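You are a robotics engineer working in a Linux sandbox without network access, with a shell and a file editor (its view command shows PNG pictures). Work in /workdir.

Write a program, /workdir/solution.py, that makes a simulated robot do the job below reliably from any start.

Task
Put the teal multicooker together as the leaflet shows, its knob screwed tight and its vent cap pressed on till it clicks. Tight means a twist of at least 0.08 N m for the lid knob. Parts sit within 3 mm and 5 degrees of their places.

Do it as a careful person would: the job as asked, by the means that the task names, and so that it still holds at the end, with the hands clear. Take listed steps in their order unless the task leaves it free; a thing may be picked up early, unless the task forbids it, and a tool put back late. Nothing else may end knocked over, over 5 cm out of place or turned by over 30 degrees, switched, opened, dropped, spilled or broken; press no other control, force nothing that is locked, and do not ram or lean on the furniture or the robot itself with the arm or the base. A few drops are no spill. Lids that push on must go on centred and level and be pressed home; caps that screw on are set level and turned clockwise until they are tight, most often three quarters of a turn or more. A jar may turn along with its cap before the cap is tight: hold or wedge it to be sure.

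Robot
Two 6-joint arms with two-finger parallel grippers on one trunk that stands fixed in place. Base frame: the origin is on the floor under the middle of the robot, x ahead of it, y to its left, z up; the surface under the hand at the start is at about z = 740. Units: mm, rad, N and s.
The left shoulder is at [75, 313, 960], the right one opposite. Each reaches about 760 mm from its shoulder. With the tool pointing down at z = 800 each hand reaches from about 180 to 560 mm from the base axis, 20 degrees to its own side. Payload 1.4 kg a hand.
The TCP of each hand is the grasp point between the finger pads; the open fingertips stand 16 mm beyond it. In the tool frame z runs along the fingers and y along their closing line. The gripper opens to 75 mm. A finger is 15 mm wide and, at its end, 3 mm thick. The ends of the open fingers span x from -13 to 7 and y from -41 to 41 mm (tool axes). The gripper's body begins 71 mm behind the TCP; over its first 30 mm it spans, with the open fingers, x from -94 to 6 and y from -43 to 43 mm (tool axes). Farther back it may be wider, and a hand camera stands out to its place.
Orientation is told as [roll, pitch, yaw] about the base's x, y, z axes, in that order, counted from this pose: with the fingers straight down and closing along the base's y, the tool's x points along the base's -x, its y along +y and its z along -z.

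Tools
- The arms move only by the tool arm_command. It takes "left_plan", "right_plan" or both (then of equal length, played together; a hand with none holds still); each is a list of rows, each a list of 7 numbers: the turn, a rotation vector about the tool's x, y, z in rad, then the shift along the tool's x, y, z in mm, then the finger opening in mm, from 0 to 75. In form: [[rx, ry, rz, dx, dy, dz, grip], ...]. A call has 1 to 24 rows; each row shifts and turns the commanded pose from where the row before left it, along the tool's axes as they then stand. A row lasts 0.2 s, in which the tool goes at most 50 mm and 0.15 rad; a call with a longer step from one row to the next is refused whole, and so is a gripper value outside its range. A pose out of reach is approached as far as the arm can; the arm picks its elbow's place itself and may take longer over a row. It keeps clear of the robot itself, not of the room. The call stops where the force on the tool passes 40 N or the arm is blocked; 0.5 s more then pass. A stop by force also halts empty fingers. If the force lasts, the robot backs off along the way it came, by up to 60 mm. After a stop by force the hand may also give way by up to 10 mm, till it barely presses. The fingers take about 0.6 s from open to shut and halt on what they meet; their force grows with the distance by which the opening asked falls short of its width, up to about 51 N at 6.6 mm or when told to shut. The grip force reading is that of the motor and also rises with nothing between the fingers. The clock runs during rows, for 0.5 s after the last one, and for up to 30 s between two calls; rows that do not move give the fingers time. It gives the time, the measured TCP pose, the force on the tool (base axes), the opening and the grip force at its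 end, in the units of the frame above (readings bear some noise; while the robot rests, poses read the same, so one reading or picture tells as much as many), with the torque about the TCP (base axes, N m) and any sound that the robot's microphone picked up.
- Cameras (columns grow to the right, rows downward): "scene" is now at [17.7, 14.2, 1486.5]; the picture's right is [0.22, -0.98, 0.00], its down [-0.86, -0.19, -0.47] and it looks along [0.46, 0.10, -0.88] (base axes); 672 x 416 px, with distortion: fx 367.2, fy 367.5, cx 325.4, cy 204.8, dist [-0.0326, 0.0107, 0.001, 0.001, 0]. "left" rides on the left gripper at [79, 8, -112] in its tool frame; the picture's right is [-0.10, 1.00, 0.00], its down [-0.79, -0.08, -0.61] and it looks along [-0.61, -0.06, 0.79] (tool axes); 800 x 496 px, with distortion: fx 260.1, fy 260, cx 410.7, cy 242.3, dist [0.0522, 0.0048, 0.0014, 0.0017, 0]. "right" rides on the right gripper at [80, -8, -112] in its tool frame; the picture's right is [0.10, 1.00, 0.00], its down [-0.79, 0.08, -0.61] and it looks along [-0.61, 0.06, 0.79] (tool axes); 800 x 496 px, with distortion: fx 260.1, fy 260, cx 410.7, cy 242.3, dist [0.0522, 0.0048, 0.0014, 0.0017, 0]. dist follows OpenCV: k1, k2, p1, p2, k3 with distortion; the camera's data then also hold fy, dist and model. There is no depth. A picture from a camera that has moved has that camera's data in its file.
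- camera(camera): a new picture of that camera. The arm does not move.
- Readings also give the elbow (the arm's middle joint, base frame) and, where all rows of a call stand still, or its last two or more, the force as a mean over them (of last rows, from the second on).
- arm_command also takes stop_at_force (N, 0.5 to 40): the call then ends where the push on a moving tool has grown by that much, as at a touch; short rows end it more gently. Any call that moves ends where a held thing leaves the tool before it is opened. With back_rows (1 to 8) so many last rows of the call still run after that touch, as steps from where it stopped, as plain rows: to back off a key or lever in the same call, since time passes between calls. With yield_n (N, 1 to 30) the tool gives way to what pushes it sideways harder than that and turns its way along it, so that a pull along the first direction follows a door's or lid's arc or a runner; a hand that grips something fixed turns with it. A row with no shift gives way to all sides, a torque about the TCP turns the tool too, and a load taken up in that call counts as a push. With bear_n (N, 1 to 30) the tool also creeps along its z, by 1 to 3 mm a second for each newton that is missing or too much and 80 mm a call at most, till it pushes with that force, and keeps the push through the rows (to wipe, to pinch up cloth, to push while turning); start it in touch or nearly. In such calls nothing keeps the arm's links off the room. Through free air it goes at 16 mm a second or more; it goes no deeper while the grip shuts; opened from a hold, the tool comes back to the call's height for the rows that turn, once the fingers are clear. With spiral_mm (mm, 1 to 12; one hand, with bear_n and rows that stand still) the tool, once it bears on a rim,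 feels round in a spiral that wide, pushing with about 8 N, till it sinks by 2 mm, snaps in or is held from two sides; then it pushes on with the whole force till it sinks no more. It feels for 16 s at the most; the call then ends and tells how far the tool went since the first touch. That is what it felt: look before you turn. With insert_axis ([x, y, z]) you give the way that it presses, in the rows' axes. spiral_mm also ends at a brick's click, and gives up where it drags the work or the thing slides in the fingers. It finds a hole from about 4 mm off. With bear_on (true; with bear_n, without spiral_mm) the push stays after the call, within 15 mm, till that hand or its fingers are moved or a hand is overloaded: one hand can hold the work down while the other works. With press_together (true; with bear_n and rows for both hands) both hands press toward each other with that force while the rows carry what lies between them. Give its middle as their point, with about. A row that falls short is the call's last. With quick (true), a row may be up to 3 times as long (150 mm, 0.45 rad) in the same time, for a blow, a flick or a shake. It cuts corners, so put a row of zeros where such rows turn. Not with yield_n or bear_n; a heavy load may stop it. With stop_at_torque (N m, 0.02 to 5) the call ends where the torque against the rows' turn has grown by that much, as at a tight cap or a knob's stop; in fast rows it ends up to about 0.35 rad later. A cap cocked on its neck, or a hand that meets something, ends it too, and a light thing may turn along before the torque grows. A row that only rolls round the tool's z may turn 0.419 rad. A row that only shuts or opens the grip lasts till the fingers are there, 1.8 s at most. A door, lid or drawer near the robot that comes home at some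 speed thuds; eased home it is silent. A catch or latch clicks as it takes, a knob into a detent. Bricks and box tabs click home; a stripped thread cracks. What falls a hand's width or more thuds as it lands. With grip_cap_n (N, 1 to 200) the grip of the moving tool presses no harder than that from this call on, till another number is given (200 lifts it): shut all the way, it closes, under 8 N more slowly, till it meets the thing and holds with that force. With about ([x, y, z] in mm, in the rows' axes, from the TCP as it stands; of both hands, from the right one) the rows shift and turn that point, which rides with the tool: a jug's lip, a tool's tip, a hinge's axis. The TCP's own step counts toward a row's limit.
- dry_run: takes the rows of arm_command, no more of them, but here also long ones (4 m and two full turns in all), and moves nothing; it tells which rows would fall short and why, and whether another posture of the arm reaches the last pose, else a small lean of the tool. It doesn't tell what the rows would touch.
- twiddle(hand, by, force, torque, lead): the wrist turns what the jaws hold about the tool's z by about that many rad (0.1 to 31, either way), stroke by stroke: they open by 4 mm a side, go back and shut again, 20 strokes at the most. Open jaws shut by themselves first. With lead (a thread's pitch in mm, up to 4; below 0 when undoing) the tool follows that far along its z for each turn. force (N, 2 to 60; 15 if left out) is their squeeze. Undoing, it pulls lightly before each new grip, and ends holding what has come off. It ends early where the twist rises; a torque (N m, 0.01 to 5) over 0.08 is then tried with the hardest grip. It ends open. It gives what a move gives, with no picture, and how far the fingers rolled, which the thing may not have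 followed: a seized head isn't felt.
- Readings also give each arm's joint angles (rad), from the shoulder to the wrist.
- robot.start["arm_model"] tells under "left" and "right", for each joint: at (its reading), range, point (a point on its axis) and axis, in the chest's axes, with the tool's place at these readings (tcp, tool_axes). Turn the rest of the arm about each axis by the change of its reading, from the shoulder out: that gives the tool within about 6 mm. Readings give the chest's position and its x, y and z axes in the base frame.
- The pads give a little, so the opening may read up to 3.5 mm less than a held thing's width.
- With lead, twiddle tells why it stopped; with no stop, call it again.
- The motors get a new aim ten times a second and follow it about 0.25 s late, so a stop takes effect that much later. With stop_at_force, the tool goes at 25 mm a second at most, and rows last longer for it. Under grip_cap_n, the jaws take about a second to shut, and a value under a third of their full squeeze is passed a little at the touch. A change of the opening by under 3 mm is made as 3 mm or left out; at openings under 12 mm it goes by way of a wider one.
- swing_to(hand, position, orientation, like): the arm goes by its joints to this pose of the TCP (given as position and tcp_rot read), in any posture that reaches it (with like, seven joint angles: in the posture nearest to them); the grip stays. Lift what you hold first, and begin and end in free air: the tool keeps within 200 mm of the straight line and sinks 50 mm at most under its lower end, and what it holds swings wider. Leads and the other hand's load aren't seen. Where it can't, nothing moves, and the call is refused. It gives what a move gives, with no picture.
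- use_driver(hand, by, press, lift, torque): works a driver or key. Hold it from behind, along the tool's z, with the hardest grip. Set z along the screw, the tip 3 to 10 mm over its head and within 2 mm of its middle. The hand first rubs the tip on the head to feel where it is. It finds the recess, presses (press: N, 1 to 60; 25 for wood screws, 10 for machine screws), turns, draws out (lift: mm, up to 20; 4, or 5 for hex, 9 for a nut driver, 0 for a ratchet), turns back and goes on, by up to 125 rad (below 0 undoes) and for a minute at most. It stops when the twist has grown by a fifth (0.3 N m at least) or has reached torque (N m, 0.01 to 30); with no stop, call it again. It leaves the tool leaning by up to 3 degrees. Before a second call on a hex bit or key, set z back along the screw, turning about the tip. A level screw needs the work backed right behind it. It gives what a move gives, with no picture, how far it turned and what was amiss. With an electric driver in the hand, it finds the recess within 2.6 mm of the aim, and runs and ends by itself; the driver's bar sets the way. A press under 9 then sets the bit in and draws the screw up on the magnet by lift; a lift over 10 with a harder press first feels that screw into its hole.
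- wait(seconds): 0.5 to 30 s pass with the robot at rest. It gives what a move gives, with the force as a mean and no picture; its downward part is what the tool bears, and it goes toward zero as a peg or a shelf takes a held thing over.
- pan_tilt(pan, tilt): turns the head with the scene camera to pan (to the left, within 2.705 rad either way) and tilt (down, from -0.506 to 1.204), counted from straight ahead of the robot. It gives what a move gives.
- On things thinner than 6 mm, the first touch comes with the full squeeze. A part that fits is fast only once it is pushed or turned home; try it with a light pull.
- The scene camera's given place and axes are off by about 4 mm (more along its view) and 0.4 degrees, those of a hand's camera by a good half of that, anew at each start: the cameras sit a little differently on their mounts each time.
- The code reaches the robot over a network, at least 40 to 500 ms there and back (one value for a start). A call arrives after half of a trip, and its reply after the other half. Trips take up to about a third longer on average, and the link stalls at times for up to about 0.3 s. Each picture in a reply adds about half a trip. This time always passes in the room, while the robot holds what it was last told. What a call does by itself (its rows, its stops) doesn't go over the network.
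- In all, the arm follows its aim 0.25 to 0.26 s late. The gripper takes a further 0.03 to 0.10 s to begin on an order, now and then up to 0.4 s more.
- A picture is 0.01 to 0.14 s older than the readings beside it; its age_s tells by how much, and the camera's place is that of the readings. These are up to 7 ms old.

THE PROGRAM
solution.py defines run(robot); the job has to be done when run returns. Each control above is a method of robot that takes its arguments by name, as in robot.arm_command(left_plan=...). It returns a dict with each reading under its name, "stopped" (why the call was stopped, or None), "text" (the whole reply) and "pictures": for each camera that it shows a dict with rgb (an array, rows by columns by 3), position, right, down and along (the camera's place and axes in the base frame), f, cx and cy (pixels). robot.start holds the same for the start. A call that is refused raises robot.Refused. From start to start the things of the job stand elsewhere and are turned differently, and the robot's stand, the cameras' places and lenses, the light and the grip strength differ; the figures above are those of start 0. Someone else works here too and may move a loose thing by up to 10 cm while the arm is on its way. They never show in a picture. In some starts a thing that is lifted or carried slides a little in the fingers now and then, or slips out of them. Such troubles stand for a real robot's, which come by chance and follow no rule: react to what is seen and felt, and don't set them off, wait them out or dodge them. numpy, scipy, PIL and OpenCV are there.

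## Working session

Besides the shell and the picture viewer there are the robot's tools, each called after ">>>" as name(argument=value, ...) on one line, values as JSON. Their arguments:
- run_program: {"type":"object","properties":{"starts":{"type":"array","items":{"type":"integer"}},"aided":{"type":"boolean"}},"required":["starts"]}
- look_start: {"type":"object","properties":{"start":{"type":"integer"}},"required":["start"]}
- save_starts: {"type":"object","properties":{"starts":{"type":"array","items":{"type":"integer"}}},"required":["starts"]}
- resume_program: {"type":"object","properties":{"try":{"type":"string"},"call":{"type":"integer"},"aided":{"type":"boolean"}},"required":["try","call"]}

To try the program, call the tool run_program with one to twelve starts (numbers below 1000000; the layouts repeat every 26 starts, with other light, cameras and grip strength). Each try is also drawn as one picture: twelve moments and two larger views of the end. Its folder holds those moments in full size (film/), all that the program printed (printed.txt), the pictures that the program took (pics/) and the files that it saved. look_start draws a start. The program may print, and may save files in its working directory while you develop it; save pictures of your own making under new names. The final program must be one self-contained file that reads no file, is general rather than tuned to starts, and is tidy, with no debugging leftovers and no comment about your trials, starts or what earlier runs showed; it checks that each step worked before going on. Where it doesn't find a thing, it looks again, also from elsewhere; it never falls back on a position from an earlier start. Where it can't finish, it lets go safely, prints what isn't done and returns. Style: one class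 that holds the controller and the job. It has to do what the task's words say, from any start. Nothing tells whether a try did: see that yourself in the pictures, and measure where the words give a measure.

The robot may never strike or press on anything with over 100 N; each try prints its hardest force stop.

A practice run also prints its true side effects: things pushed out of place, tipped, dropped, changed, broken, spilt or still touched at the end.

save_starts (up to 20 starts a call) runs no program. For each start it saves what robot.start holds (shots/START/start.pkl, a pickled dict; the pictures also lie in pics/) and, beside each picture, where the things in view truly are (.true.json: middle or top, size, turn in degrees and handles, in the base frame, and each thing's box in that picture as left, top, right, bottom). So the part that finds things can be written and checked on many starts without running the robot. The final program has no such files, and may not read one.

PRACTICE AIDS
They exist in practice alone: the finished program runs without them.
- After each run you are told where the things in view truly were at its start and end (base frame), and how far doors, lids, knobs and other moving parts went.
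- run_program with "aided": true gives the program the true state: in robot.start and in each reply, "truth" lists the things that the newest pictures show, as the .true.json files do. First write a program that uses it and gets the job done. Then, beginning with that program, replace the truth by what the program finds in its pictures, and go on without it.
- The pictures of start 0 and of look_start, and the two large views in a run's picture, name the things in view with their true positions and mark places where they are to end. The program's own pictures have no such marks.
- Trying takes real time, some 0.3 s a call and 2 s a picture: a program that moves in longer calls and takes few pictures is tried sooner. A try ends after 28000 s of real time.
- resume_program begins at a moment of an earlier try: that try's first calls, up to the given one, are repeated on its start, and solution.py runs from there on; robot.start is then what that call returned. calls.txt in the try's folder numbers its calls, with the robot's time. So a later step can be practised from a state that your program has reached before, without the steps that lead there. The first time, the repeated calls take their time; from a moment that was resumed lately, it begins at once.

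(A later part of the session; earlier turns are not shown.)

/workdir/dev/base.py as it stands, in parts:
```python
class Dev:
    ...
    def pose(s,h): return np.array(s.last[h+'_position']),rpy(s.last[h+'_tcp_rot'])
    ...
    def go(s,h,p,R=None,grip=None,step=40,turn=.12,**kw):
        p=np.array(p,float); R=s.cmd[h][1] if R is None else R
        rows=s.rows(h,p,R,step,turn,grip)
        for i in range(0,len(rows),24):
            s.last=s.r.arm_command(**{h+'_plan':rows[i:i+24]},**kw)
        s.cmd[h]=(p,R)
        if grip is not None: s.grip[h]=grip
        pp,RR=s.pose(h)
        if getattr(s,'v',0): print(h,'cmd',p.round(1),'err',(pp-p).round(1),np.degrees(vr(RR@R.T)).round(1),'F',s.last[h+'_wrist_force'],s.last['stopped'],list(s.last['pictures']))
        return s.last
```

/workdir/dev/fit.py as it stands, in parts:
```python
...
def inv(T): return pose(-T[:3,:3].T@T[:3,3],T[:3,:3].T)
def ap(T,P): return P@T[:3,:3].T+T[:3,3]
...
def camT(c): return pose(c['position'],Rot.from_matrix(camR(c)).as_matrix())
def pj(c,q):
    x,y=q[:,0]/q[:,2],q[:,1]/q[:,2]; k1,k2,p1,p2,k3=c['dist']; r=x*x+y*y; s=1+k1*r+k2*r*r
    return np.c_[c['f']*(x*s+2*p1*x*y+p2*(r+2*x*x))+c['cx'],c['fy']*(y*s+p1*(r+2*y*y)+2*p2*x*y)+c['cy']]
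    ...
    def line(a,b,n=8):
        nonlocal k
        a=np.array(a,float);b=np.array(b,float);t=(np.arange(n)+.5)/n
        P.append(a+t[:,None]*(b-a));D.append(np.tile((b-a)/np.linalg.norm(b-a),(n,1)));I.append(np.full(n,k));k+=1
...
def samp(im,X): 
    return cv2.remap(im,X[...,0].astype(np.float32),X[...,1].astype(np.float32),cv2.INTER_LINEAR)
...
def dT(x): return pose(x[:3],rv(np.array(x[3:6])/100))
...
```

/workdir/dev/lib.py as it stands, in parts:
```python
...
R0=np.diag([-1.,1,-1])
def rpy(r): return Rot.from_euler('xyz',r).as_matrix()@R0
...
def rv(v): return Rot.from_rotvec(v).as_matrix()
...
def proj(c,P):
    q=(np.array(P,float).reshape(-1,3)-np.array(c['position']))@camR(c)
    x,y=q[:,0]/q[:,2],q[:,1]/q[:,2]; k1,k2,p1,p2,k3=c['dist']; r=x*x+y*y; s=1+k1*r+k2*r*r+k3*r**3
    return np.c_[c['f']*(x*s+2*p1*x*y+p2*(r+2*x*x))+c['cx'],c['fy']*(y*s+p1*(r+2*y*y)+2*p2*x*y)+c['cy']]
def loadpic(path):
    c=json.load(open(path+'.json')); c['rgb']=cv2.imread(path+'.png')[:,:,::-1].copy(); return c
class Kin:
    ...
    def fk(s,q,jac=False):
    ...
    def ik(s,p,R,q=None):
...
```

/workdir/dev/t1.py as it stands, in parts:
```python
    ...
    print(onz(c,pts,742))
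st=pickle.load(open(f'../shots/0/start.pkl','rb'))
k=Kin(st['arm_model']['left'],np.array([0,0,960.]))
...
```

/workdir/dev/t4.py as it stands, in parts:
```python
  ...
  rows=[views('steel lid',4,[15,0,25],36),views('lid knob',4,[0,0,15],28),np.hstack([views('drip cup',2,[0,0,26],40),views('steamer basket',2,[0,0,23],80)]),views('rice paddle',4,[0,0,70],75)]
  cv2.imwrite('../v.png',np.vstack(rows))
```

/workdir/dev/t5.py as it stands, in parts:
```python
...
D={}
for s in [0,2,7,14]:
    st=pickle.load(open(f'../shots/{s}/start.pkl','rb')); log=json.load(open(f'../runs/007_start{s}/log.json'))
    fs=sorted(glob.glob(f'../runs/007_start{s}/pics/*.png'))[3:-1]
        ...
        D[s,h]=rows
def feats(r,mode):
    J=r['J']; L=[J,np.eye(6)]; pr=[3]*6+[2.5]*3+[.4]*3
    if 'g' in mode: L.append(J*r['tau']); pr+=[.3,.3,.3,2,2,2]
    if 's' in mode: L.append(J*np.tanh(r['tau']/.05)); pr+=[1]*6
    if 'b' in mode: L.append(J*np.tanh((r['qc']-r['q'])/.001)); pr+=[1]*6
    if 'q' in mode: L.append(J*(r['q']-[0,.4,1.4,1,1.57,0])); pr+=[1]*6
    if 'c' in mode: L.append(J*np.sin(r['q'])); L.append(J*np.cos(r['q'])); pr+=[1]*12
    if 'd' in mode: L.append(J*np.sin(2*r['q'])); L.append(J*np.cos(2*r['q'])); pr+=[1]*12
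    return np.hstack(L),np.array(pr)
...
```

```bash
cd /workdir/dev; cat > t6.py <<'E'
exec(open('t5.py').read().split("def feats")[0].replace("Jt=J)","Jt=J,k=k,T0=T0,P=P)"))
def sk(v): return np.array([[0,-v[2],v[1]],[v[2],0,-v[0]],[-v[1],v[0],0]])
def linkR(k,q):
    R=np.eye(3);o=[R]
    for j in range(6): R=R@rv(k.ax[j]*(q[j]-k.at[j])); o.append(R)
    return o
def feats(r,mode):
    J=r['J']; L=[J,np.eye(6)]; pr=[5]*6+[2.5]*3+[.4]*3; Rc=r['T0'][:3,:3]; pc=r['T0'][:3,3]
    Rs=linkR(r['k'],r['q'])
    if 't' in mode: L.append(np.r_[Rc.T,np.zeros((3,3))]); pr+=[5]*3
    if 'r' in mode: L.append(np.r_[-Rc.T@sk(pc-r['P'][0])/100,Rc.T]); pr+=[1]*3
    if 'L' in mode:
        for j in range(1,6): L.append(np.r_[Rc.T@Rs[j],np.zeros((3,3))]); pr+=[2]*3
    if 'A' in mode:
        for j in range(1,6): L.append(np.r_[-Rc.T@sk(pc-r['P'][j])@Rs[j]/100,Rc.T@Rs[j]]); pr+=[.5]*3
    if 'g' in mode: L.append(J*r['tau']); pr+=[.3,.3,.3,2,2,2]
    if 's' in mode: L.append(J*np.tanh(r['tau']/.05)); pr+=[.5]*6
    if 'b' in mode: L.append(J*np.tanh((r['qc']-r['q'])/.001)); pr+=[.3]*6
    if 'q' in mode: L.append(J*(r['q']-[0,.4,1.4,1,1.57,0])); pr+=[1]*6
    return np.hstack(L),np.array(pr)
for mode in ['','t','tr','tL','trL','trA','tg','ts','tb','tq','tgs','tgsb','trLAgsbq']:
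    allr=[];out=[];chi=[]
    for key,rows in D.items():
        rows=[r for r in rows if r['ql']>.55]
        X=[feats(r,mode)[0] for r in rows]; pr=feats(rows[0],mode)[1]
        Wt=[np.linalg.inv(r['C']+np.diag([.5,.5,.5,.15,.15,.15])**2) for r in rows]
        Hs=[x.T@w@x for x,w in zip(X,Wt)]; bs=[x.T@w@r['e'] for x,w,r in zip(X,Wt,rows)]
        H=sum(Hs)+np.diag(1/pr**2); b=sum(bs); th=np.linalg.solve(H,b)
        for x,h_,b_,r,w in zip(X,Hs,bs,rows,Wt):
            e=r['e']-x@np.linalg.solve(H-h_,b-b_); chi.append(e@w@e); e[:3]+=np.cross(e[3:]/100,[0,0,200]); allr.append(e)
        out.append((key,th))
    print(mode,'LOO mad',np.median(np.abs(allr),0)*1.48,'rms',np.sqrt(np.mean(np.square(allr),0)),'chi %.1f %.1f'%(np.median(chi),np.mean(chi)))
    if mode in sys.argv[1:]:
        for key,th in out: print(key,th)
E
python3 t6.py t tgs
```

```text
 LOO mad [2.35 1.57 1.2  0.41 0.47 0.38] rms [3.   2.33 2.18 0.48 0.4  0.42] chi 25.6 67.2
t LOO mad [1.12 0.91 0.56 0.35 0.36 0.3 ] rms [0.97 1.12 0.77 0.46 0.37 0.37] chi 12.3 17.1
(0, 'left') [ -0.05   0.08  -0.35  -7.41   0.78  -0.94  -2.32  -0.58  -2.35   0.05   0.     0.16 -19.44  -4.09   0.63]
(0, 'right') [ 0.52  0.22  0.57  0.96  2.06  1.41 -2.09  2.02  1.56 -0.2   0.15  0.22  3.95  0.26  0.87]
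(2, 'left') [ 0.22 -0.22  0.7   1.86  0.66 -1.74  0.19  0.73 -4.93  0.13 -0.23 -0.14  5.01 -2.9  -2.93]
(2, 'right') [ 1.23  0.04  0.65 -1.66  4.16  1.64  1.02  0.42 -4.68  0.43  0.27  0.22 -1.75  0.73  0.55]
(7, 'left') [-0.38  0.08  0.15 -1.94 -0.73  0.49  0.55  2.42 -4.92 -0.67 -0.38 -0.3  -3.4   0.35 -0.37]
(7, 'right') [-0.97  0.34  0.09 -4.42 -2.18  0.5   0.43  2.34 -0.08  0.32 -0.04 -0.04 -9.65 -0.53  1.15]
(14, 'left') [-0.87 -0.22  1.15  3.51 -3.19  3.73  0.53 -0.83 -1.66 -0.51  0.11 -0.02 11.26  4.72  0.22]
(14, 'right') [ -0.08   1.87  -1.55   5.13  -0.21 -11.29   0.1   -0.6    1.05   0.32   0.42   0.28   8.52   1.07  -0.28]
tr LOO mad [0.95 0.58 0.56 0.25 0.25 0.21] rms [0.85 0.84 0.65 0.36 0.28 0.25] chi 6.8 9.5
tL LOO mad [0.85 0.67 0.57 0.34 0.36 0.3 ] rms [0.84 0.94 0.79 0.45 0.37 0.37] chi 10.8 15.6
trL LOO mad [0.82 0.42 0.48 0.24 0.27 0.22] rms [0.79 0.76 0.63 0.36 0.27 0.25] chi 6.0 8.4
trA LOO mad [0.94 0.51 0.52 0.25 0.26 0.22] rms [0.92 0.82 0.67 0.36 0.27 0.26] chi 6.8 9.6
tg LOO mad [1.01 0.76 0.54 0.29 0.34 0.33] rms [0.87 1.01 0.77 0.43 0.36 0.35] chi 10.2 15.1
ts LOO mad [1.01 0.89 0.6  0.34 0.36 0.29] rms [0.95 1.13 0.79 0.45 0.36 0.38] chi 11.4 17.2
tb LOO mad [1.03 0.85 0.56 0.36 0.31 0.34] rms [0.92 1.15 0.75 0.46 0.33 0.38] chi 11.1 16.5
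tq LOO mad [1.03 0.71 0.51 0.33 0.37 0.35] rms [0.89 1.03 0.76 0.42 0.34 0.37] chi 10.9 15.4
tgs LOO mad [0.95 0.73 0.53 0.3  0.35 0.32] rms [0.85 1.01 0.77 0.43 0.36 0.36] chi 10.0 15.1
(0, 'left') [ -0.    -1.15   0.16  -7.46   0.77  -0.91  -2.31  -1.83  -1.22  -0.09   0.06   0.19 -18.54  -3.87   1.33   0.     0.15  -0.09   0.67   2.87   0.1    0.    -0.01   0.     0.24   0.     0.13]
(0, 'right') [ 0.53 -1.35  0.59  1.    2.02  1.4  -2.02  0.74  3.07 -0.44  0.01  0.12  4.85  1.04  1.16  0.    0.11  0.09  0.81 -0.04 -0.04  0.   -0.01  0.01  0.01  0.39 -0.04]
(2, 'left') [ 0.19 -0.54  1.14  1.37  0.64 -1.76  0.13  1.94 -5.89  0.23 -0.22 -0.14  4.99 -2.91 -4.62  0.    0.04 -0.09 -0.22 -2.89 -0.35  0.   -0.01  0.01  0.54  0.07 -0.43]
(2, 'right') [ 1.09 -1.05 -1.45 -1.52  3.94  1.51  0.98 -1.08 -2.79  0.01  0.09  0.07 -1.5   1.79  1.41  0.    0.07  0.52  0.28  0.52  0.25  0.   -0.01 -0.01  0.19  0.33  0.31]
(7, 'left') [-0.32 -1.25 -0.29 -1.91 -0.6   0.57  0.8   0.62 -3.25 -0.72 -0.49 -0.41 -2.66  0.17  0.76  0.    0.12  0.1   0.96  3.11  0.51  0.   -0.01 -0.    0.04 -0.09  0.64]
(7, 'right') [-1.13 -1.02 -1.61 -4.49 -2.3   0.35  0.74  1.78  0.68  0.21 -0.12 -0.12 -8.7   0.46  1.54  0.    0.09  0.53  0.21  0.76  0.04  0.   -0.01 -0.02 -0.05  0.11  0.05]
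(14, 'left') [-0.85 -1.32  0.15  4.41 -3.28  3.76  0.47 -1.73 -0.71 -0.43  0.2   0.04 11.65  4.79 -2.93  0.    0.11 -0.08  1.22 -0.76  0.31  0.   -0.01  0.    0.31 -0.07  0.38]
(14, 'right') [ -0.1   -1.07  -1.39   5.82  -0.54 -11.34  -0.09   0.54   0.21   0.57   0.02  -0.04  11.1    2.68  -5.61   0.     0.19   0.04   1.11   0.57  -0.57   0.    -0.01  -0.01   0.07  -0.28  -0.71]
tgsb LOO mad [0.91 0.79 0.56 0.31 0.31 0.29] rms [0.8  1.04 0.77 0.45 0.32 0.37] chi 9.3 14.7
trLAgsbq LOO mad [0.74 0.4  0.45 0.19 0.21 0.19] rms [0.74 0.72 0.66 0.32 0.24 0.24] chi 4.2 6.8
```

```bash
cd /workdir/dev
cat > t7.py <<'E'
exec(open('t5.py').read().split("def feats")[0].replace("Jt=J)","Jt=J,k=k,T0=T0,P=P)"))
for key,rows in D.items():
    dq=np.array([r['qc']-r['q'] for r in rows]); tau=np.array([r['Jt'].T@r['F']/1000 for r in rows])
    print(key,'dq mrad rms',1000*np.sqrt((dq**2).mean(0)),'max',1000*np.abs(dq).max(0),'K',(tau*dq).sum(0)/(dq*dq).sum(0),'tau',np.sqrt((tau**2).mean(0)))
r=D[0,'left']
for x in r[:8]: print(1000*(x['qc']-x['q']),x['Jt'].T@x['F']/1000)
# top views of table
ims=[]
for s in [0,1,3,5,9,10,12,13,14,18,19,24]:
    c=pickle.load(open(f'../shots/{s}/start.pkl','rb'))['pictures']['scene']
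    xs=np.arange(900,100,-2.5);ys=np.arange(750,-750,-2.5); X,Y=np.meshgrid(xs,ys,indexing='ij')
    uv=proj(c,np.c_[X.ravel(),Y.ravel(),np.full(X.size,740)]).reshape(*X.shape,2)
    im=samp(c['rgb'][:,:,::-1].copy(),uv)
    for x in range(200,900,100): cv2.line(im,(0,int((900-x)/2.5)),(15,int((900-x)/2.5)),(0,255,255),1); cv2.putText(im,str(x),(16,int((900-x)/2.5)+4),0,.4,(0,255,255))
    for y in range(-600,700,200): cv2.line(im,(int((750-y)/2.5),305),(int((750-y)/2.5),320),(0,255,255),1); cv2.putText(im,str(y),(int((750-y)/2.5)-15,302),0,.4,(0,255,255))
    cv2.putText(im,str(s),(560,20),0,.7,(0,0,255),2)
    ims.append(im)
cv2.imwrite('../v.png',np.vstack([np.hstack(ims[i*3:i*3+3]) for i in range(4)]))
E
python3 t7.py
```

```text
(0, 'left') dq mrad rms [3.15 7.24 9.69 6.18 4.65 5.98] max [ 7.41 14.85 23.53 12.75  8.57 10.83] K [-15.17  32.75 -60.11  38.41  -0.62  -2.41] tau [0.22 0.47 1.16 0.83 0.12 0.1 ]
(0, 'right') dq mrad rms [2.77 7.04 8.34 6.33 4.16 5.12] max [ 4.87 11.73 20.7  13.   10.1  10.57] K [ -8.22 -37.05  14.27 -23.92  -5.53   0.04] tau [0.27 1.01 1.74 1.28 0.11 0.16]
(2, 'left') dq mrad rms [ 4.48  5.18 10.12  7.87  3.22  5.01] max [ 9.72 11.59 27.52 15.62  5.96 10.21] K [-22.72  65.33 -38.89  61.59  -5.54 -18.95] tau [0.28 0.75 1.95 1.38 0.12 0.16]
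(2, 'right') dq mrad rms [45.44 37.02 46.29 26.11 18.03 22.97] max [91.35 71.14 77.97 42.03 31.86 78.75] K [ 0.38  5.09 -2.29 -1.61  0.11 -0.48] tau [0.32 0.78 1.54 1.08 0.11 0.11]
(7, 'left') dq mrad rms [3.05 7.16 7.97 5.32 3.64 4.69] max [ 6.1  12.33 14.54 13.06  8.52  9.38] K [-25.6   26.55 -46.58  12.81  16.77  -4.94] tau [0.27 0.83 1.76 1.34 0.14 0.16]
(7, 'right') dq mrad rms [3.43 5.21 6.87 5.43 4.28 4.48] max [ 8.41  8.63 14.16 12.17  8.58  8.78] K [ -23.21   26.26 -113.41   57.77    2.41   -7.45] tau [0.27 0.57 1.16 0.88 0.1  0.12]
(14, 'left') dq mrad rms [4.65 7.   5.94 4.05 4.9  5.12] max [ 9.38 13.54 18.18 11.12  9.94 11.25] K [ -31.18   30.59 -129.36   77.15    7.63  -12.85] tau [0.31 0.7  1.69 1.22 0.11 0.12]
(14, 'right') dq mrad rms [3.96 6.72 8.36 5.77 3.73 5.52] max [ 9.44 16.49 23.34 11.78  6.56 12.5 ] K [ -4.03  -6.11 -90.2   74.48   3.8    0.67] tau [0.3  0.79 1.3  0.98 0.15 0.15]
[ -2.95   6.78   2.2  -12.75  -3.03   0.5 ] [ 0.26  1.04  2.31  1.51 -0.15  0.  ]
[ 2.84  5.15  3.42 -5.42 -1.8  -4.37] [-0.24  0.27 -0.31 -0.38  0.09 -0.01]
[-1.37  2.73 -6.59  6.76  0.19 -8.49] [ 0.25  0.3   0.5   0.09 -0.28  0.07]
[ 0.54  0.83 -5.76  6.27  3.53  1.5 ] [-0.15  0.14  0.61  0.4   0.09 -0.13]
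[  3.87   7.47 -11.6    2.58   1.66   2.79] [-0.37  1.12  2.49  1.77  0.03 -0.27]
[ -4.13   9.67 -10.85   7.04  -3.91 -10.83] [ 0.16  0.13  0.86  0.59 -0.07  0.05]
[  2.92  10.99 -16.66   9.38  -1.44  -4.8 ] [-0.36 -0.22 -0.01  0.16  0.23 -0.05]
[-3.93  5.03 -3.72 -1.88 -4.63 -9.53] [-0.38 -0.21 -0.4  -0.12  0.27  0.02]
```

View /workdir/v.png

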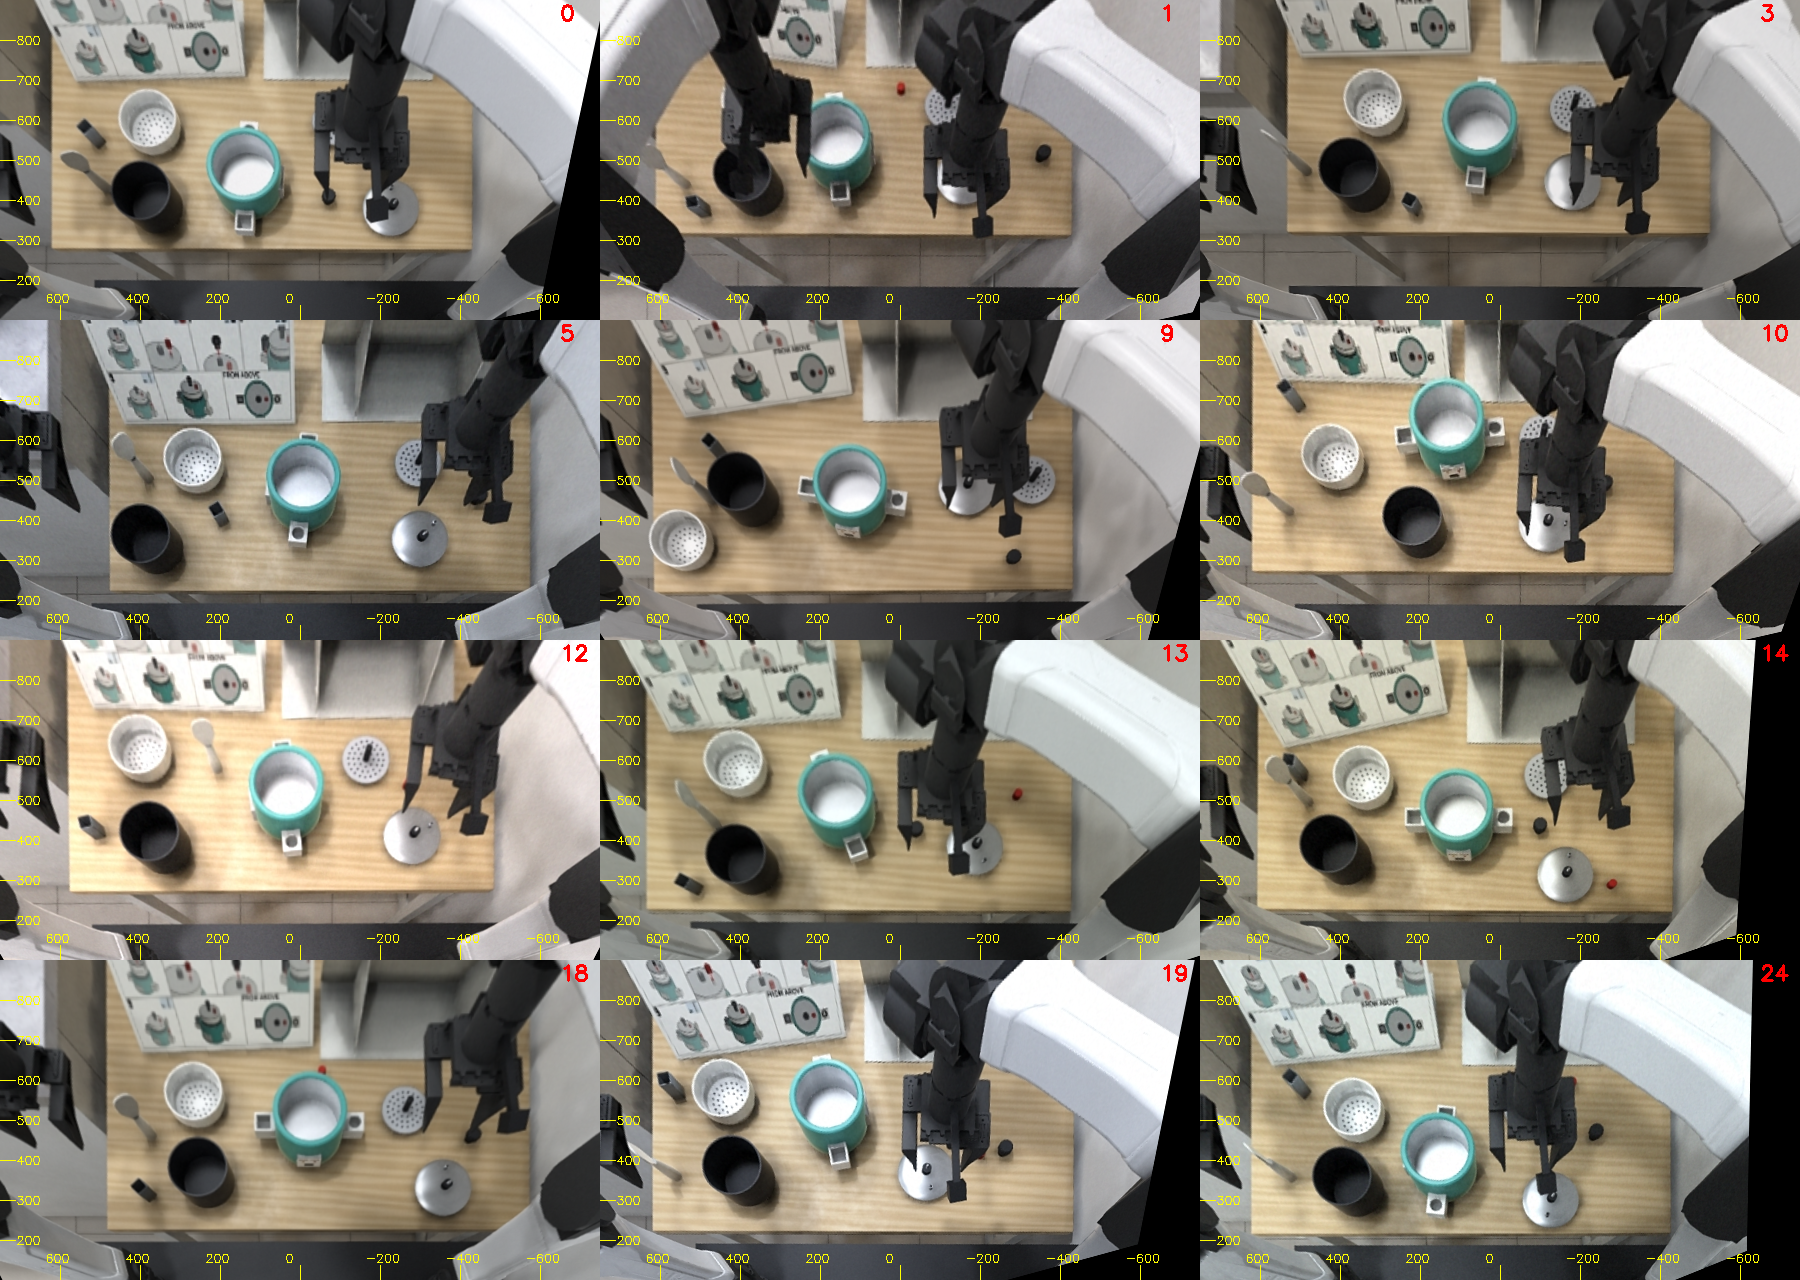

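```bash
cd /workdir
cat > dev/p5.py <<'E'
def run(robot):
    np.set_printoptions(precision=1,suppress=True,linewidth=200)
    d=Dev(robot)
    k=Kin(robot.start['arm_model']['right'],np.array(robot.start['chest position']))
    d.go('right',[300,-60,960],R0)
    d.go('left',[330,130,1080],rv([0,0,-1.57])@rv([0,-1.0,0])@R0)
    def pic():
        r=robot.camera(camera='left'); print('POSE',json.dumps([r['right_position'],r['right_tcp_rot'],r['right_finger_gap'],r['left_position'],r['left_tcp_rot'],r['right_joint angles']]))
    pic()
    d.go('right',[300,-60,960],rv([0,0,-1.1])@R0,grip=30); pic()
    d.go('left',[330,130,1200],rv([0,0,-1.57])@rv([0,-1.0,0])@R0); pic()
    d.go('left',[250,400,1000],R0)
    d.go('right',[300,-60,960],R0,grip=75)
    R=rv([0,0,.6])@rv([0,-.25,0])@R0; p=np.array([420,-50,950.])
    d.go('right',p,R)
    qd=k.ik(p,R)[0]
    def q(): return k.ik(*d.pose('right'))[0]
    print('staircase, all joints together')
    for s in [0,4,8,12,16,20,16,12,8,4,0,-4,-8,-12,-16,-20,-16,-12,-8,-4,0]:
        pp,RR=k.fk(qd+s/1000); d.go('right',pp,RR); print(s,1000*(q()-qd))
    d.last=robot.wait(seconds=3); print('wait',1000*(q()-qd))
    print('integral')
    for dz in [-20,-40,-45,-30]:
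        t=p+[0,0,dz]; qt=k.ik(t,R)[0]; off=np.zeros(6); o=[]
        for i in range(6):
            d.go('right',*k.fk(qt+off)); e=qt-q(); off+=e; o.append(d.pose('right')[0]-t)
        print(dz,*o,1000*off)
    print('press')
    R=rv([0,0,.6])@rv([0,-.5,0])@R0
    d.go('right',[470,-180,850],R,grip=0)
    for z in [770,760,750,740,730,720,710,730,750,770]:
        d.go('right',[470,-180,z],R,step=10); qc=k.ik(*d.cmd['right'])[0]; qq=q(); J=k.fk(qq,True)[2]
        F=np.r_[d.last['right_wrist_force'],np.array(d.last['right_torque'])*1000]
        print(z,d.pose('right')[0],1000*(qc-qq),J.T@F/100,F[:3],d.last['stopped'])
    d.go('right',[470,-180,850],R)
E
cat dev/lib.py dev/base.py dev/p5.py > solution.py
```

```text
(no output)
```

>>> run_program(starts=[0])

```text
start 0: the program crashed; ended at 5 s after 3 calls; force stops 0; side effects: none; picture: runs/008_start0/film.png
truly, at the start (base frame, mm): mini multicooker middle [416.0, 121.0, 792.0], turned -3.0 degrees; inner pot middle [370.0, 354.0, 782.0], turned -100.0 degrees; steam rack middle [579.0, -87.0, 765.0], turned -85.0 degrees; steamer basket middle [560.0, 358.0, 763.0], turned -98.0 degrees; steel lid middle [369.0, -225.0, 763.0], turned 4.0 degrees; drip cup middle [535.0, 501.0, 766.0], turned -135.0 degrees; rice paddle middle [420.0, 481.0, 807.0], turned -163.0 degrees; vent cap middle [545.0, -249.0, 749.0], turned 138.0 degrees; lid knob middle [391.0, -70.0, 755.0], turned 120.0 degrees; rice cooker plug middle [574.0, 770.0, 963.0], turned 90.0 degrees
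truly, at the end (base frame, mm): mini multicooker middle [416.0, 121.0, 792.0], turned -3.0 degrees; inner pot middle [370.0, 354.0, 782.0], turned -100.0 degrees; steam rack middle [579.0, -87.0, 765.0], turned -85.0 degrees; steamer basket middle [560.0, 358.0, 763.0], turned -98.0 degrees; steel lid middle [369.0, -225.0, 763.0], turned 4.0 degrees; drip cup middle [535.0, 501.0, 766.0], turned -135.0 degrees; rice paddle middle [420.0, 481.0, 807.0], turned -163.0 degrees; vent cap middle [545.0, -249.0, 749.0], turned 138.0 degrees; lid knob middle [391.0, -70.0, 755.0], turned 120.0 degrees
Traceback (most recent call last):
  File "solution.py", line 77, in run
    pic()
    ~~~^^
  File "solution.py", line 76, in pic
    r=robot.camera(camera='left'); print('POSE',json.dumps([r['right_position'],r['right_tcp_rot'],r['right_finger_gap'],r['left_position'],r['left_tcp_rot'],r['right_joint angles']]))
                                                            ~^^^^^^^^^^^^^^^^^^
KeyError: 'right_position'
```

```bash
cd /workdir; head -30 runs/008_start0/printed.txt | cut -c1-200; python3 -c "
import cv2,glob,numpy as np
fs=sorted(glob.glob('runs/008_start0/pics/*left.png'))[1:]
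ims=[cv2.resize(cv2.imread(f)[::-1,::-1][170:,200:600],None,fx=1.6,fy=1.6,interpolation=cv2.INTER_CUBIC) for f in fs]
cv2.imwrite('v.png',(255*(np.hstack(ims)/255.)**.6).astype(np.uint8))
"
```

```text
Traceback (most recent call last):
  File "solution.py", line 77, in run
    pic()
    ~~~^^
  File "solution.py", line 76, in pic
    r=robot.camera(camera='left'); print('POSE',json.dumps([r['right_position'],r['right_tcp_rot'],r['right_finger_gap'],r['left_position'],r['left_tcp_rot'],r['right_joint angles']]))
                                                            ~^^^^^^^^^^^^^^^^^^
KeyError: 'right_position'
```

View /workdir/v.png

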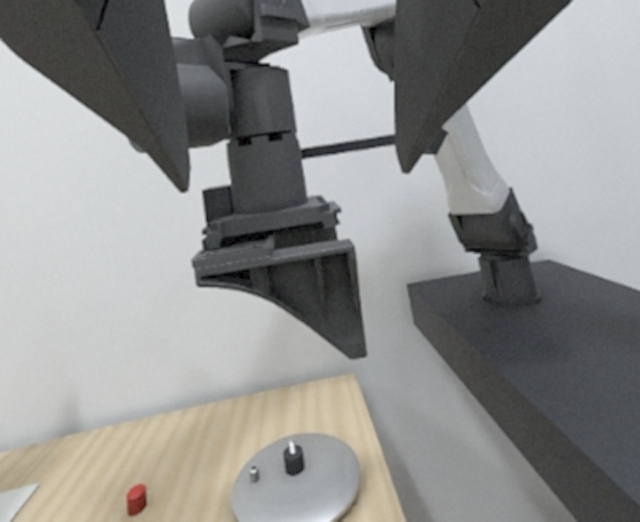

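```bash
cd /workdir; sed -i "s/r=robot.camera(camera='left'); print/robot.camera(camera='left'); r=d.last; print/; s/d.go('left',\[330,130,1080\]/d.go('left',[300,130,1130]/; s/d.go('left',\[330,130,1200\]/d.go('left',[300,150,1220]/" dev/p5.py; cat dev/lib.py dev/base.py dev/p5.py > solution.py
```

```text
(no output)
```

>>> run_program(starts=[0], aided=true)

```text
start 0: the program ran to its end; ended at 64 s after 68 calls; force stops 0; side effects: none; picture: runs/009_start0/film.png
truly, at the start (base frame, mm): mini multicooker middle [416.0, 121.0, 792.0], turned -3.0 degrees; inner pot middle [370.0, 354.0, 782.0], turned -100.0 degrees; steam rack middle [579.0, -87.0, 765.0], turned -85.0 degrees; steamer basket middle [560.0, 358.0, 763.0], turned -98.0 degrees; steel lid middle [369.0, -225.0, 763.0], turned 4.0 degrees; drip cup middle [535.0, 501.0, 766.0], turned -135.0 degrees; rice paddle middle [420.0, 481.0, 807.0], turned -163.0 degrees; vent cap middle [545.0, -249.0, 749.0], turned 138.0 degrees; lid knob middle [391.0, -70.0, 755.0], turned 120.0 degrees; rice cooker plug middle [574.0, 770.0, 963.0], turned 90.0 degrees
truly, at the end (base frame, mm): mini multicooker middle [416.0, 121.0, 792.0], turned -3.0 degrees; inner pot middle [370.0, 354.0, 782.0], turned -100.0 degrees; steam rack middle [579.0, -87.0, 765.0], turned -85.0 degrees; steamer basket middle [560.0, 358.0, 763.0], turned -98.0 degrees; steel lid middle [369.0, -225.0, 763.0], turned 4.0 degrees; drip cup middle [535.0, 501.0, 766.0], turned -135.0 degrees; rice paddle middle [420.0, 481.0, 807.0], turned -163.0 degrees; vent cap middle [545.0, -249.0, 749.0], turned 138.0 degrees; lid knob middle [391.0, -70.0, 755.0], turned 120.0 degrees; leaflet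 middle [786.0, -120.0, 873.0], turned 90.0 degrees
.7 13.   1.7  4.5  6.8]
12 [ 8.4  7.9 15.2  6.9  4.2  6.2]
16 [11.5  9.2 24.4  5.5  6.3  7.4]
20 [16.6 11.2 23.8 16.5 17.9 21.2]
16 [18.  12.1 20.3 19.  17.8 20.6]
12 [12.7 14.4 15.2 14.6 12.3 12.5]
8 [12.9  9.3 14.7  3.3 15.3 15.5]
4 [9.  9.  1.9 4.2 8.1 4.9]
0 [7.8 7.4 2.6 2.1 8.3 5.7]
-4 [ 1.7  2.5 -2.3 -1.1  3.2  4.6]
-8 [ 0.2 -3.1 -7.  -5.   3.1 -3.8]
-12 [ -9.3  -6.  -11.4 -11.6  -6.1  -8.2]
-16 [-10.2 -12.3  -9.7 -16.   -7.8 -13.8]
-20 [-14.2 -19.7 -11.6 -22.6 -13.6 -12.8]
-16 [-13.  -19.   -9.5 -23.5 -13.6 -12.6]
-12 [ -9.1 -19.4  -4.4 -21.1  -8.  -10.8]
-8 [-8.2 -9.4 -8.6 -7.9 -9.1 -8. ]
-4 [-5.1 -9.3 -5.8 -6.  -7.3 -8.9]
0 [-0.7 -3.2  0.9 -0.7 -4.4 -1.6]
wait [-0.7 -3.3  1.6 -1.2 -5.4 -1.7]
integral
-20 [-0.1  0.8  0.7] [-1.1  0.5 -1.2] [-0.4 -0.6 -0.7] [-0.2 -0.6 -0.6] [ 1.5 -0.4 -0.4] [ 0.   0.4 -0.4] [-2.1 -0.6 -9.4  8.9 -4.8 -3. ]
-40 [-0.1  1.2  3.1] [ 0.  -0.7  0.7] [-0.9  0.4 -1.9] [ 1.3  0.5 -0.7] [-0.9 -1.  -2.9] [-0.1 -0.6 -1.3] [-1.3 -9.9  4.6 -5.7 -1.6  1.6]
-45 [ 0.2  0.6 -0.4] [ 0.2  0.6 -0.5] [-1.1 -0.4 -1.5] [-0.7 -1.1  0. ] [1.6 1.6 0.2] [ 0.7 -0.3  0.1] [ 0.8 -3.5 -3.   9.6  4.7  2.7]
-30 [ 0.4 -0.1 -1.5] [-0.1 -0.1 -1. ] [-0.2  0.4  0.5] [-0.2  0.4  0.4] [-0.2  0.3  0.2] [-0.3 -1.3  0.8] [-0.8  0.9 -3.1 -0.7 -1.5  1.7]
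press
770 [ 471.8 -179.5  773.1] [-1.5  7.5 -0.4  2.7 -4.  -1.2] [-0.8 -3.1 -3.5 -1.4  0.3 -0. ] [0.6 0.  0.6] None
760 [ 471.1 -179.9  762.4] [-1.3  7.1 -2.8  3.5 -4.5 -0.7] [-2.3 -1.2  2.1  1.8  1.1 -0.3] [-0.8 -0.8  0.8] None
750 [ 471.7 -179.8  758.2] [-0.6 23.2 -2.1 -9.5 -3.  -0.6] [  3.8 -18.9   5.    7.5  -2.3   1.7] [-5.8 -0.6  7.4] None
740 [ 471.4 -179.3  757.7] [ -2.   50.8  -0.6 -38.4  -3.6  -1.9] [  1.4 -36.9  -4.8   5.5  -1.4   1.1] [-5.9 -1.3 12.2] None
730 [ 471.2 -178.3  756.6] [ -2.8  76.2   2.1 -67.9   0.7  -0.7] [ -3.5 -51.9   4.5  15.3  -0.5   0.2] [-11.6  -4.5  19.1] None
720 [ 471.4 -178.2  756. ] [  -2.4  102.9    5.6 -100.5    1.3   -3.4] [ -2.5 -79.6 -14.5   9.5  -1.7   0.4] [-10.8  -4.   25.7] None
710 [ 471.3 -179.4  754.7] [   2.1  129.5    5.6 -131.     7.1    0.3] [ -0.  -99.5  -7.6  18.5  -3.3   1.4] [-17.2  -5.2  33.8] None
730 [ 471.8 -180.1  756.8] [  3.8  73.9   9.9 -79.3   6.   -1.8] [  1.8 -55.7 -11.5   5.5  -2.    1.4] [-7.5 -1.6 17.6] None
750 [ 471.5 -178.4  758.3] [  0.2  19.4   8.1 -23.4   7.2  -1.4] [ -3.  -16.9  -5.    0.8   1.   -0.7] [-1.5 -1.3  5.1] None
770 [ 468.4 -179.3  766.2] [ 0.1 -9.1 -2.6  6.5  6.4 -1.7] [ 2.9  5.1  2.9  0.4 -1.4  0.1] [-0.1  0.6 -1.4] None
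```

```bash
cd /workdir/dev; cat ../runs/009_start0/printed.txt | cut -c1-200|head -20; cat > t8.py <<'E'
from fit import *
import glob
st=pickle.load(open('../shots/0/start.pkl','rb'))
kl,kr=[Kin(st['arm_model'][h],np.array(st['chest position'])) for h in('left','right')]
def true(k,p,r,th):
    q=k.ik(np.array(p),rpy(r))[0]; pp,RR=k.fk(q+np.array(th[:6])/100); return pose(pp+th[12:15],RR),pose(p,rpy(r))
thl=[-0.05,0.08,-0.35,-7.41,0.78,-0.94,-2.32,-0.58,-2.35,0.05,0.,0.16,-19.44,-4.09,0.63]
thr=[0.52,0.22,0.57,0.96,2.06,1.41,-2.09,2.02,1.56,-0.2,0.15,0.22,3.95,0.26,0.87]
P=[json.loads(l[5:]) for l in open('../runs/009_start0/printed.txt') if l.startswith('POSE')]
fs=sorted(glob.glob('../runs/009_start0/pics/*left.png'))[1:]
ims=[]
for f,p in zip(fs,P):
    c=loadpic(f[:-4]); Tl,Tl0=true(kl,p[3],p[4],thl); Tc=Tl@inv(Tl0)@camT(c)@dT(thl[6:12]); Tr,_=true(kr,p[0],p[1],thr)
    im=(255*(c['rgb'][:,:,::-1]/255.)**.6).astype(np.uint8)
    if not ims: a=np.arange(-140,130,.45); b=np.arange(-300,40,.45); A,B=np.meshgrid(a,b); Q=np.c_[A.ravel(),0*A.ravel(),B.ravel()]
    else: a=np.arange(-135,135,.45); A,B=np.meshgrid(a,b); Q=np.c_[0*A.ravel(),A.ravel(),B.ravel()]
    o=samp(im,pj(c,ap(inv(Tc)@Tr,Q)).reshape(*A.shape,2))
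    for v in range(-120,130,40): x=int((v-a[0])/.45); cv2.line(o,(x,0),(x,len(b)),(0,255,255),1); cv2.putText(o,str(v),(x+2,12),0,.45,(0,0,255))
    for v in range(-280,40,40): y=int((v-b[0])/.45); cv2.line(o,(0,y),(len(a),y),(0,255,255),1); cv2.putText(o,str(v),(2,y-2),0,.45,(0,0,255))
    print('eye in tool',ap(inv(Tr),Tc[:3,3]).round())
    ims.append(o)
cv2.imwrite('../v.png',np.hstack(ims))
E
python3 t8.py; tail -n +21 ../runs/009_start0/printed.txt | cut -c1-220
```

```text
POSE [[300.6, -59.6, 963.3], [0.0, -0.007, 0.0], 75.0, [264.7, 342.8, 1043.2], [-0.203, -0.376, -0.541], [0.703, 0.386, 0.0, 1.429, 1.323, 1.576, 0.703]]
POSE [[298.4, -59.5, 958.5], [-0.003, 0.002, -1.092], 29.6, [264.7, 342.9, 1043.3], [-0.203, -0.376, -0.541], [0.66, 0.218, 0.0, 1.669, 1.258, 1.569, 1.752]]
POSE [[299.1, -60.2, 958.8], [-0.004, 0.001, -1.094], 29.6, [265.6, 343.3, 1045.3], [-0.197, -0.379, -0.543], [0.658, 0.218, 0.0, 1.669, 1.258, 1.569, 1.752]]
staircase, all joints together
0 [ 4.  -6.8 10.5 -4.7  3.3  4.9]
4 [ 3.8 -5.9  9.9 -3.9  3.2  4.7]
8 [ 3.9 -1.7 13.   1.7  4.5  6.8]
12 [ 8.4  7.9 15.2  6.9  4.2  6.2]
16 [11.5  9.2 24.4  5.5  6.3  7.4]
20 [16.6 11.2 23.8 16.5 17.9 21.2]
16 [18.  12.1 20.3 19.  17.8 20.6]
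12 [12.7 14.4 15.2 14.6 12.3 12.5]
8 [12.9  9.3 14.7  3.3 15.3 15.5]
4 [9.  9.  1.9 4.2 8.1 4.9]
0 [7.8 7.4 2.6 2.1 8.3 5.7]
-4 [ 1.7  2.5 -2.3 -1.1  3.2  4.6]
-8 [ 0.2 -3.1 -7.  -5.   3.1 -3.8]
-12 [ -9.3  -6.  -11.4 -11.6  -6.1  -8.2]
-16 [-10.2 -12.3  -9.7 -16.   -7.8 -13.8]
-20 [-14.2 -19.7 -11.6 -22.6 -13.6 -12.8]
eye in tool [ 133.  487. -165.]
eye in tool [ 494.  107. -170.]
eye in tool [ 495.  106. -172.]
-16 [-13.  -19.   -9.5 -23.5 -13.6 -12.6]
-12 [ -9.1 -19.4  -4.4 -21.1  -8.  -10.8]
-8 [-8.2 -9.4 -8.6 -7.9 -9.1 -8. ]
-4 [-5.1 -9.3 -5.8 -6.  -7.3 -8.9]
0 [-0.7 -3.2  0.9 -0.7 -4.4 -1.6]
wait [-0.7 -3.3  1.6 -1.2 -5.4 -1.7]
integral
-20 [-0.1  0.8  0.7] [-1.1  0.5 -1.2] [-0.4 -0.6 -0.7] [-0.2 -0.6 -0.6] [ 1.5 -0.4 -0.4] [ 0.   0.4 -0.4] [-2.1 -0.6 -9.4  8.9 -4.8 -3. ]
-40 [-0.1  1.2  3.1] [ 0.  -0.7  0.7] [-0.9  0.4 -1.9] [ 1.3  0.5 -0.7] [-0.9 -1.  -2.9] [-0.1 -0.6 -1.3] [-1.3 -9.9  4.6 -5.7 -1.6  1.6]
-45 [ 0.2  0.6 -0.4] [ 0.2  0.6 -0.5] [-1.1 -0.4 -1.5] [-0.7 -1.1  0. ] [1.6 1.6 0.2] [ 0.7 -0.3  0.1] [ 0.8 -3.5 -3.   9.6  4.7  2.7]
-30 [ 0.4 -0.1 -1.5] [-0.1 -0.1 -1. ] [-0.2  0.4  0.5] [-0.2  0.4  0.4] [-0.2  0.3  0.2] [-0.3 -1.3  0.8] [-0.8  0.9 -3.1 -0.7 -1.5  1.7]
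press
770 [ 471.8 -179.5  773.1] [-1.5  7.5 -0.4  2.7 -4.  -1.2] [-0.8 -3.1 -3.5 -1.4  0.3 -0. ] [0.6 0.  0.6] None
760 [ 471.1 -179.9  762.4] [-1.3  7.1 -2.8  3.5 -4.5 -0.7] [-2.3 -1.2  2.1  1.8  1.1 -0.3] [-0.8 -0.8  0.8] None
750 [ 471.7 -179.8  758.2] [-0.6 23.2 -2.1 -9.5 -3.  -0.6] [  3.8 -18.9   5.    7.5  -2.3   1.7] [-5.8 -0.6  7.4] None
740 [ 471.4 -179.3  757.7] [ -2.   50.8  -0.6 -38.4  -3.6  -1.9] [  1.4 -36.9  -4.8   5.5  -1.4   1.1] [-5.9 -1.3 12.2] None
730 [ 471.2 -178.3  756.6] [ -2.8  76.2   2.1 -67.9   0.7  -0.7] [ -3.5 -51.9   4.5  15.3  -0.5   0.2] [-11.6  -4.5  19.1] None
720 [ 471.4 -178.2  756. ] [  -2.4  102.9    5.6 -100.5    1.3   -3.4] [ -2.5 -79.6 -14.5   9.5  -1.7   0.4] [-10.8  -4.   25.7] None
710 [ 471.3 -179.4  754.7] [   2.1  129.5    5.6 -131.     7.1    0.3] [ -0.  -99.5  -7.6  18.5  -3.3   1.4] [-17.2  -5.2  33.8] None
730 [ 471.8 -180.1  756.8] [  3.8  73.9   9.9 -79.3   6.   -1.8] [  1.8 -55.7 -11.5   5.5  -2.    1.4] [-7.5 -1.6 17.6] None
750 [ 471.5 -178.4  758.3] [  0.2  19.4   8.1 -23.4   7.2  -1.4] [ -3.  -16.9  -5.    0.8   1.   -0.7] [-1.5 -1.3  5.1] None
770 [ 468.4 -179.3  766.2] [ 0.1 -9.1 -2.6  6.5  6.4 -1.7] [ 2.9  5.1  2.9  0.4 -1.4  0.1] [-0.1  0.6 -1.4] None
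```

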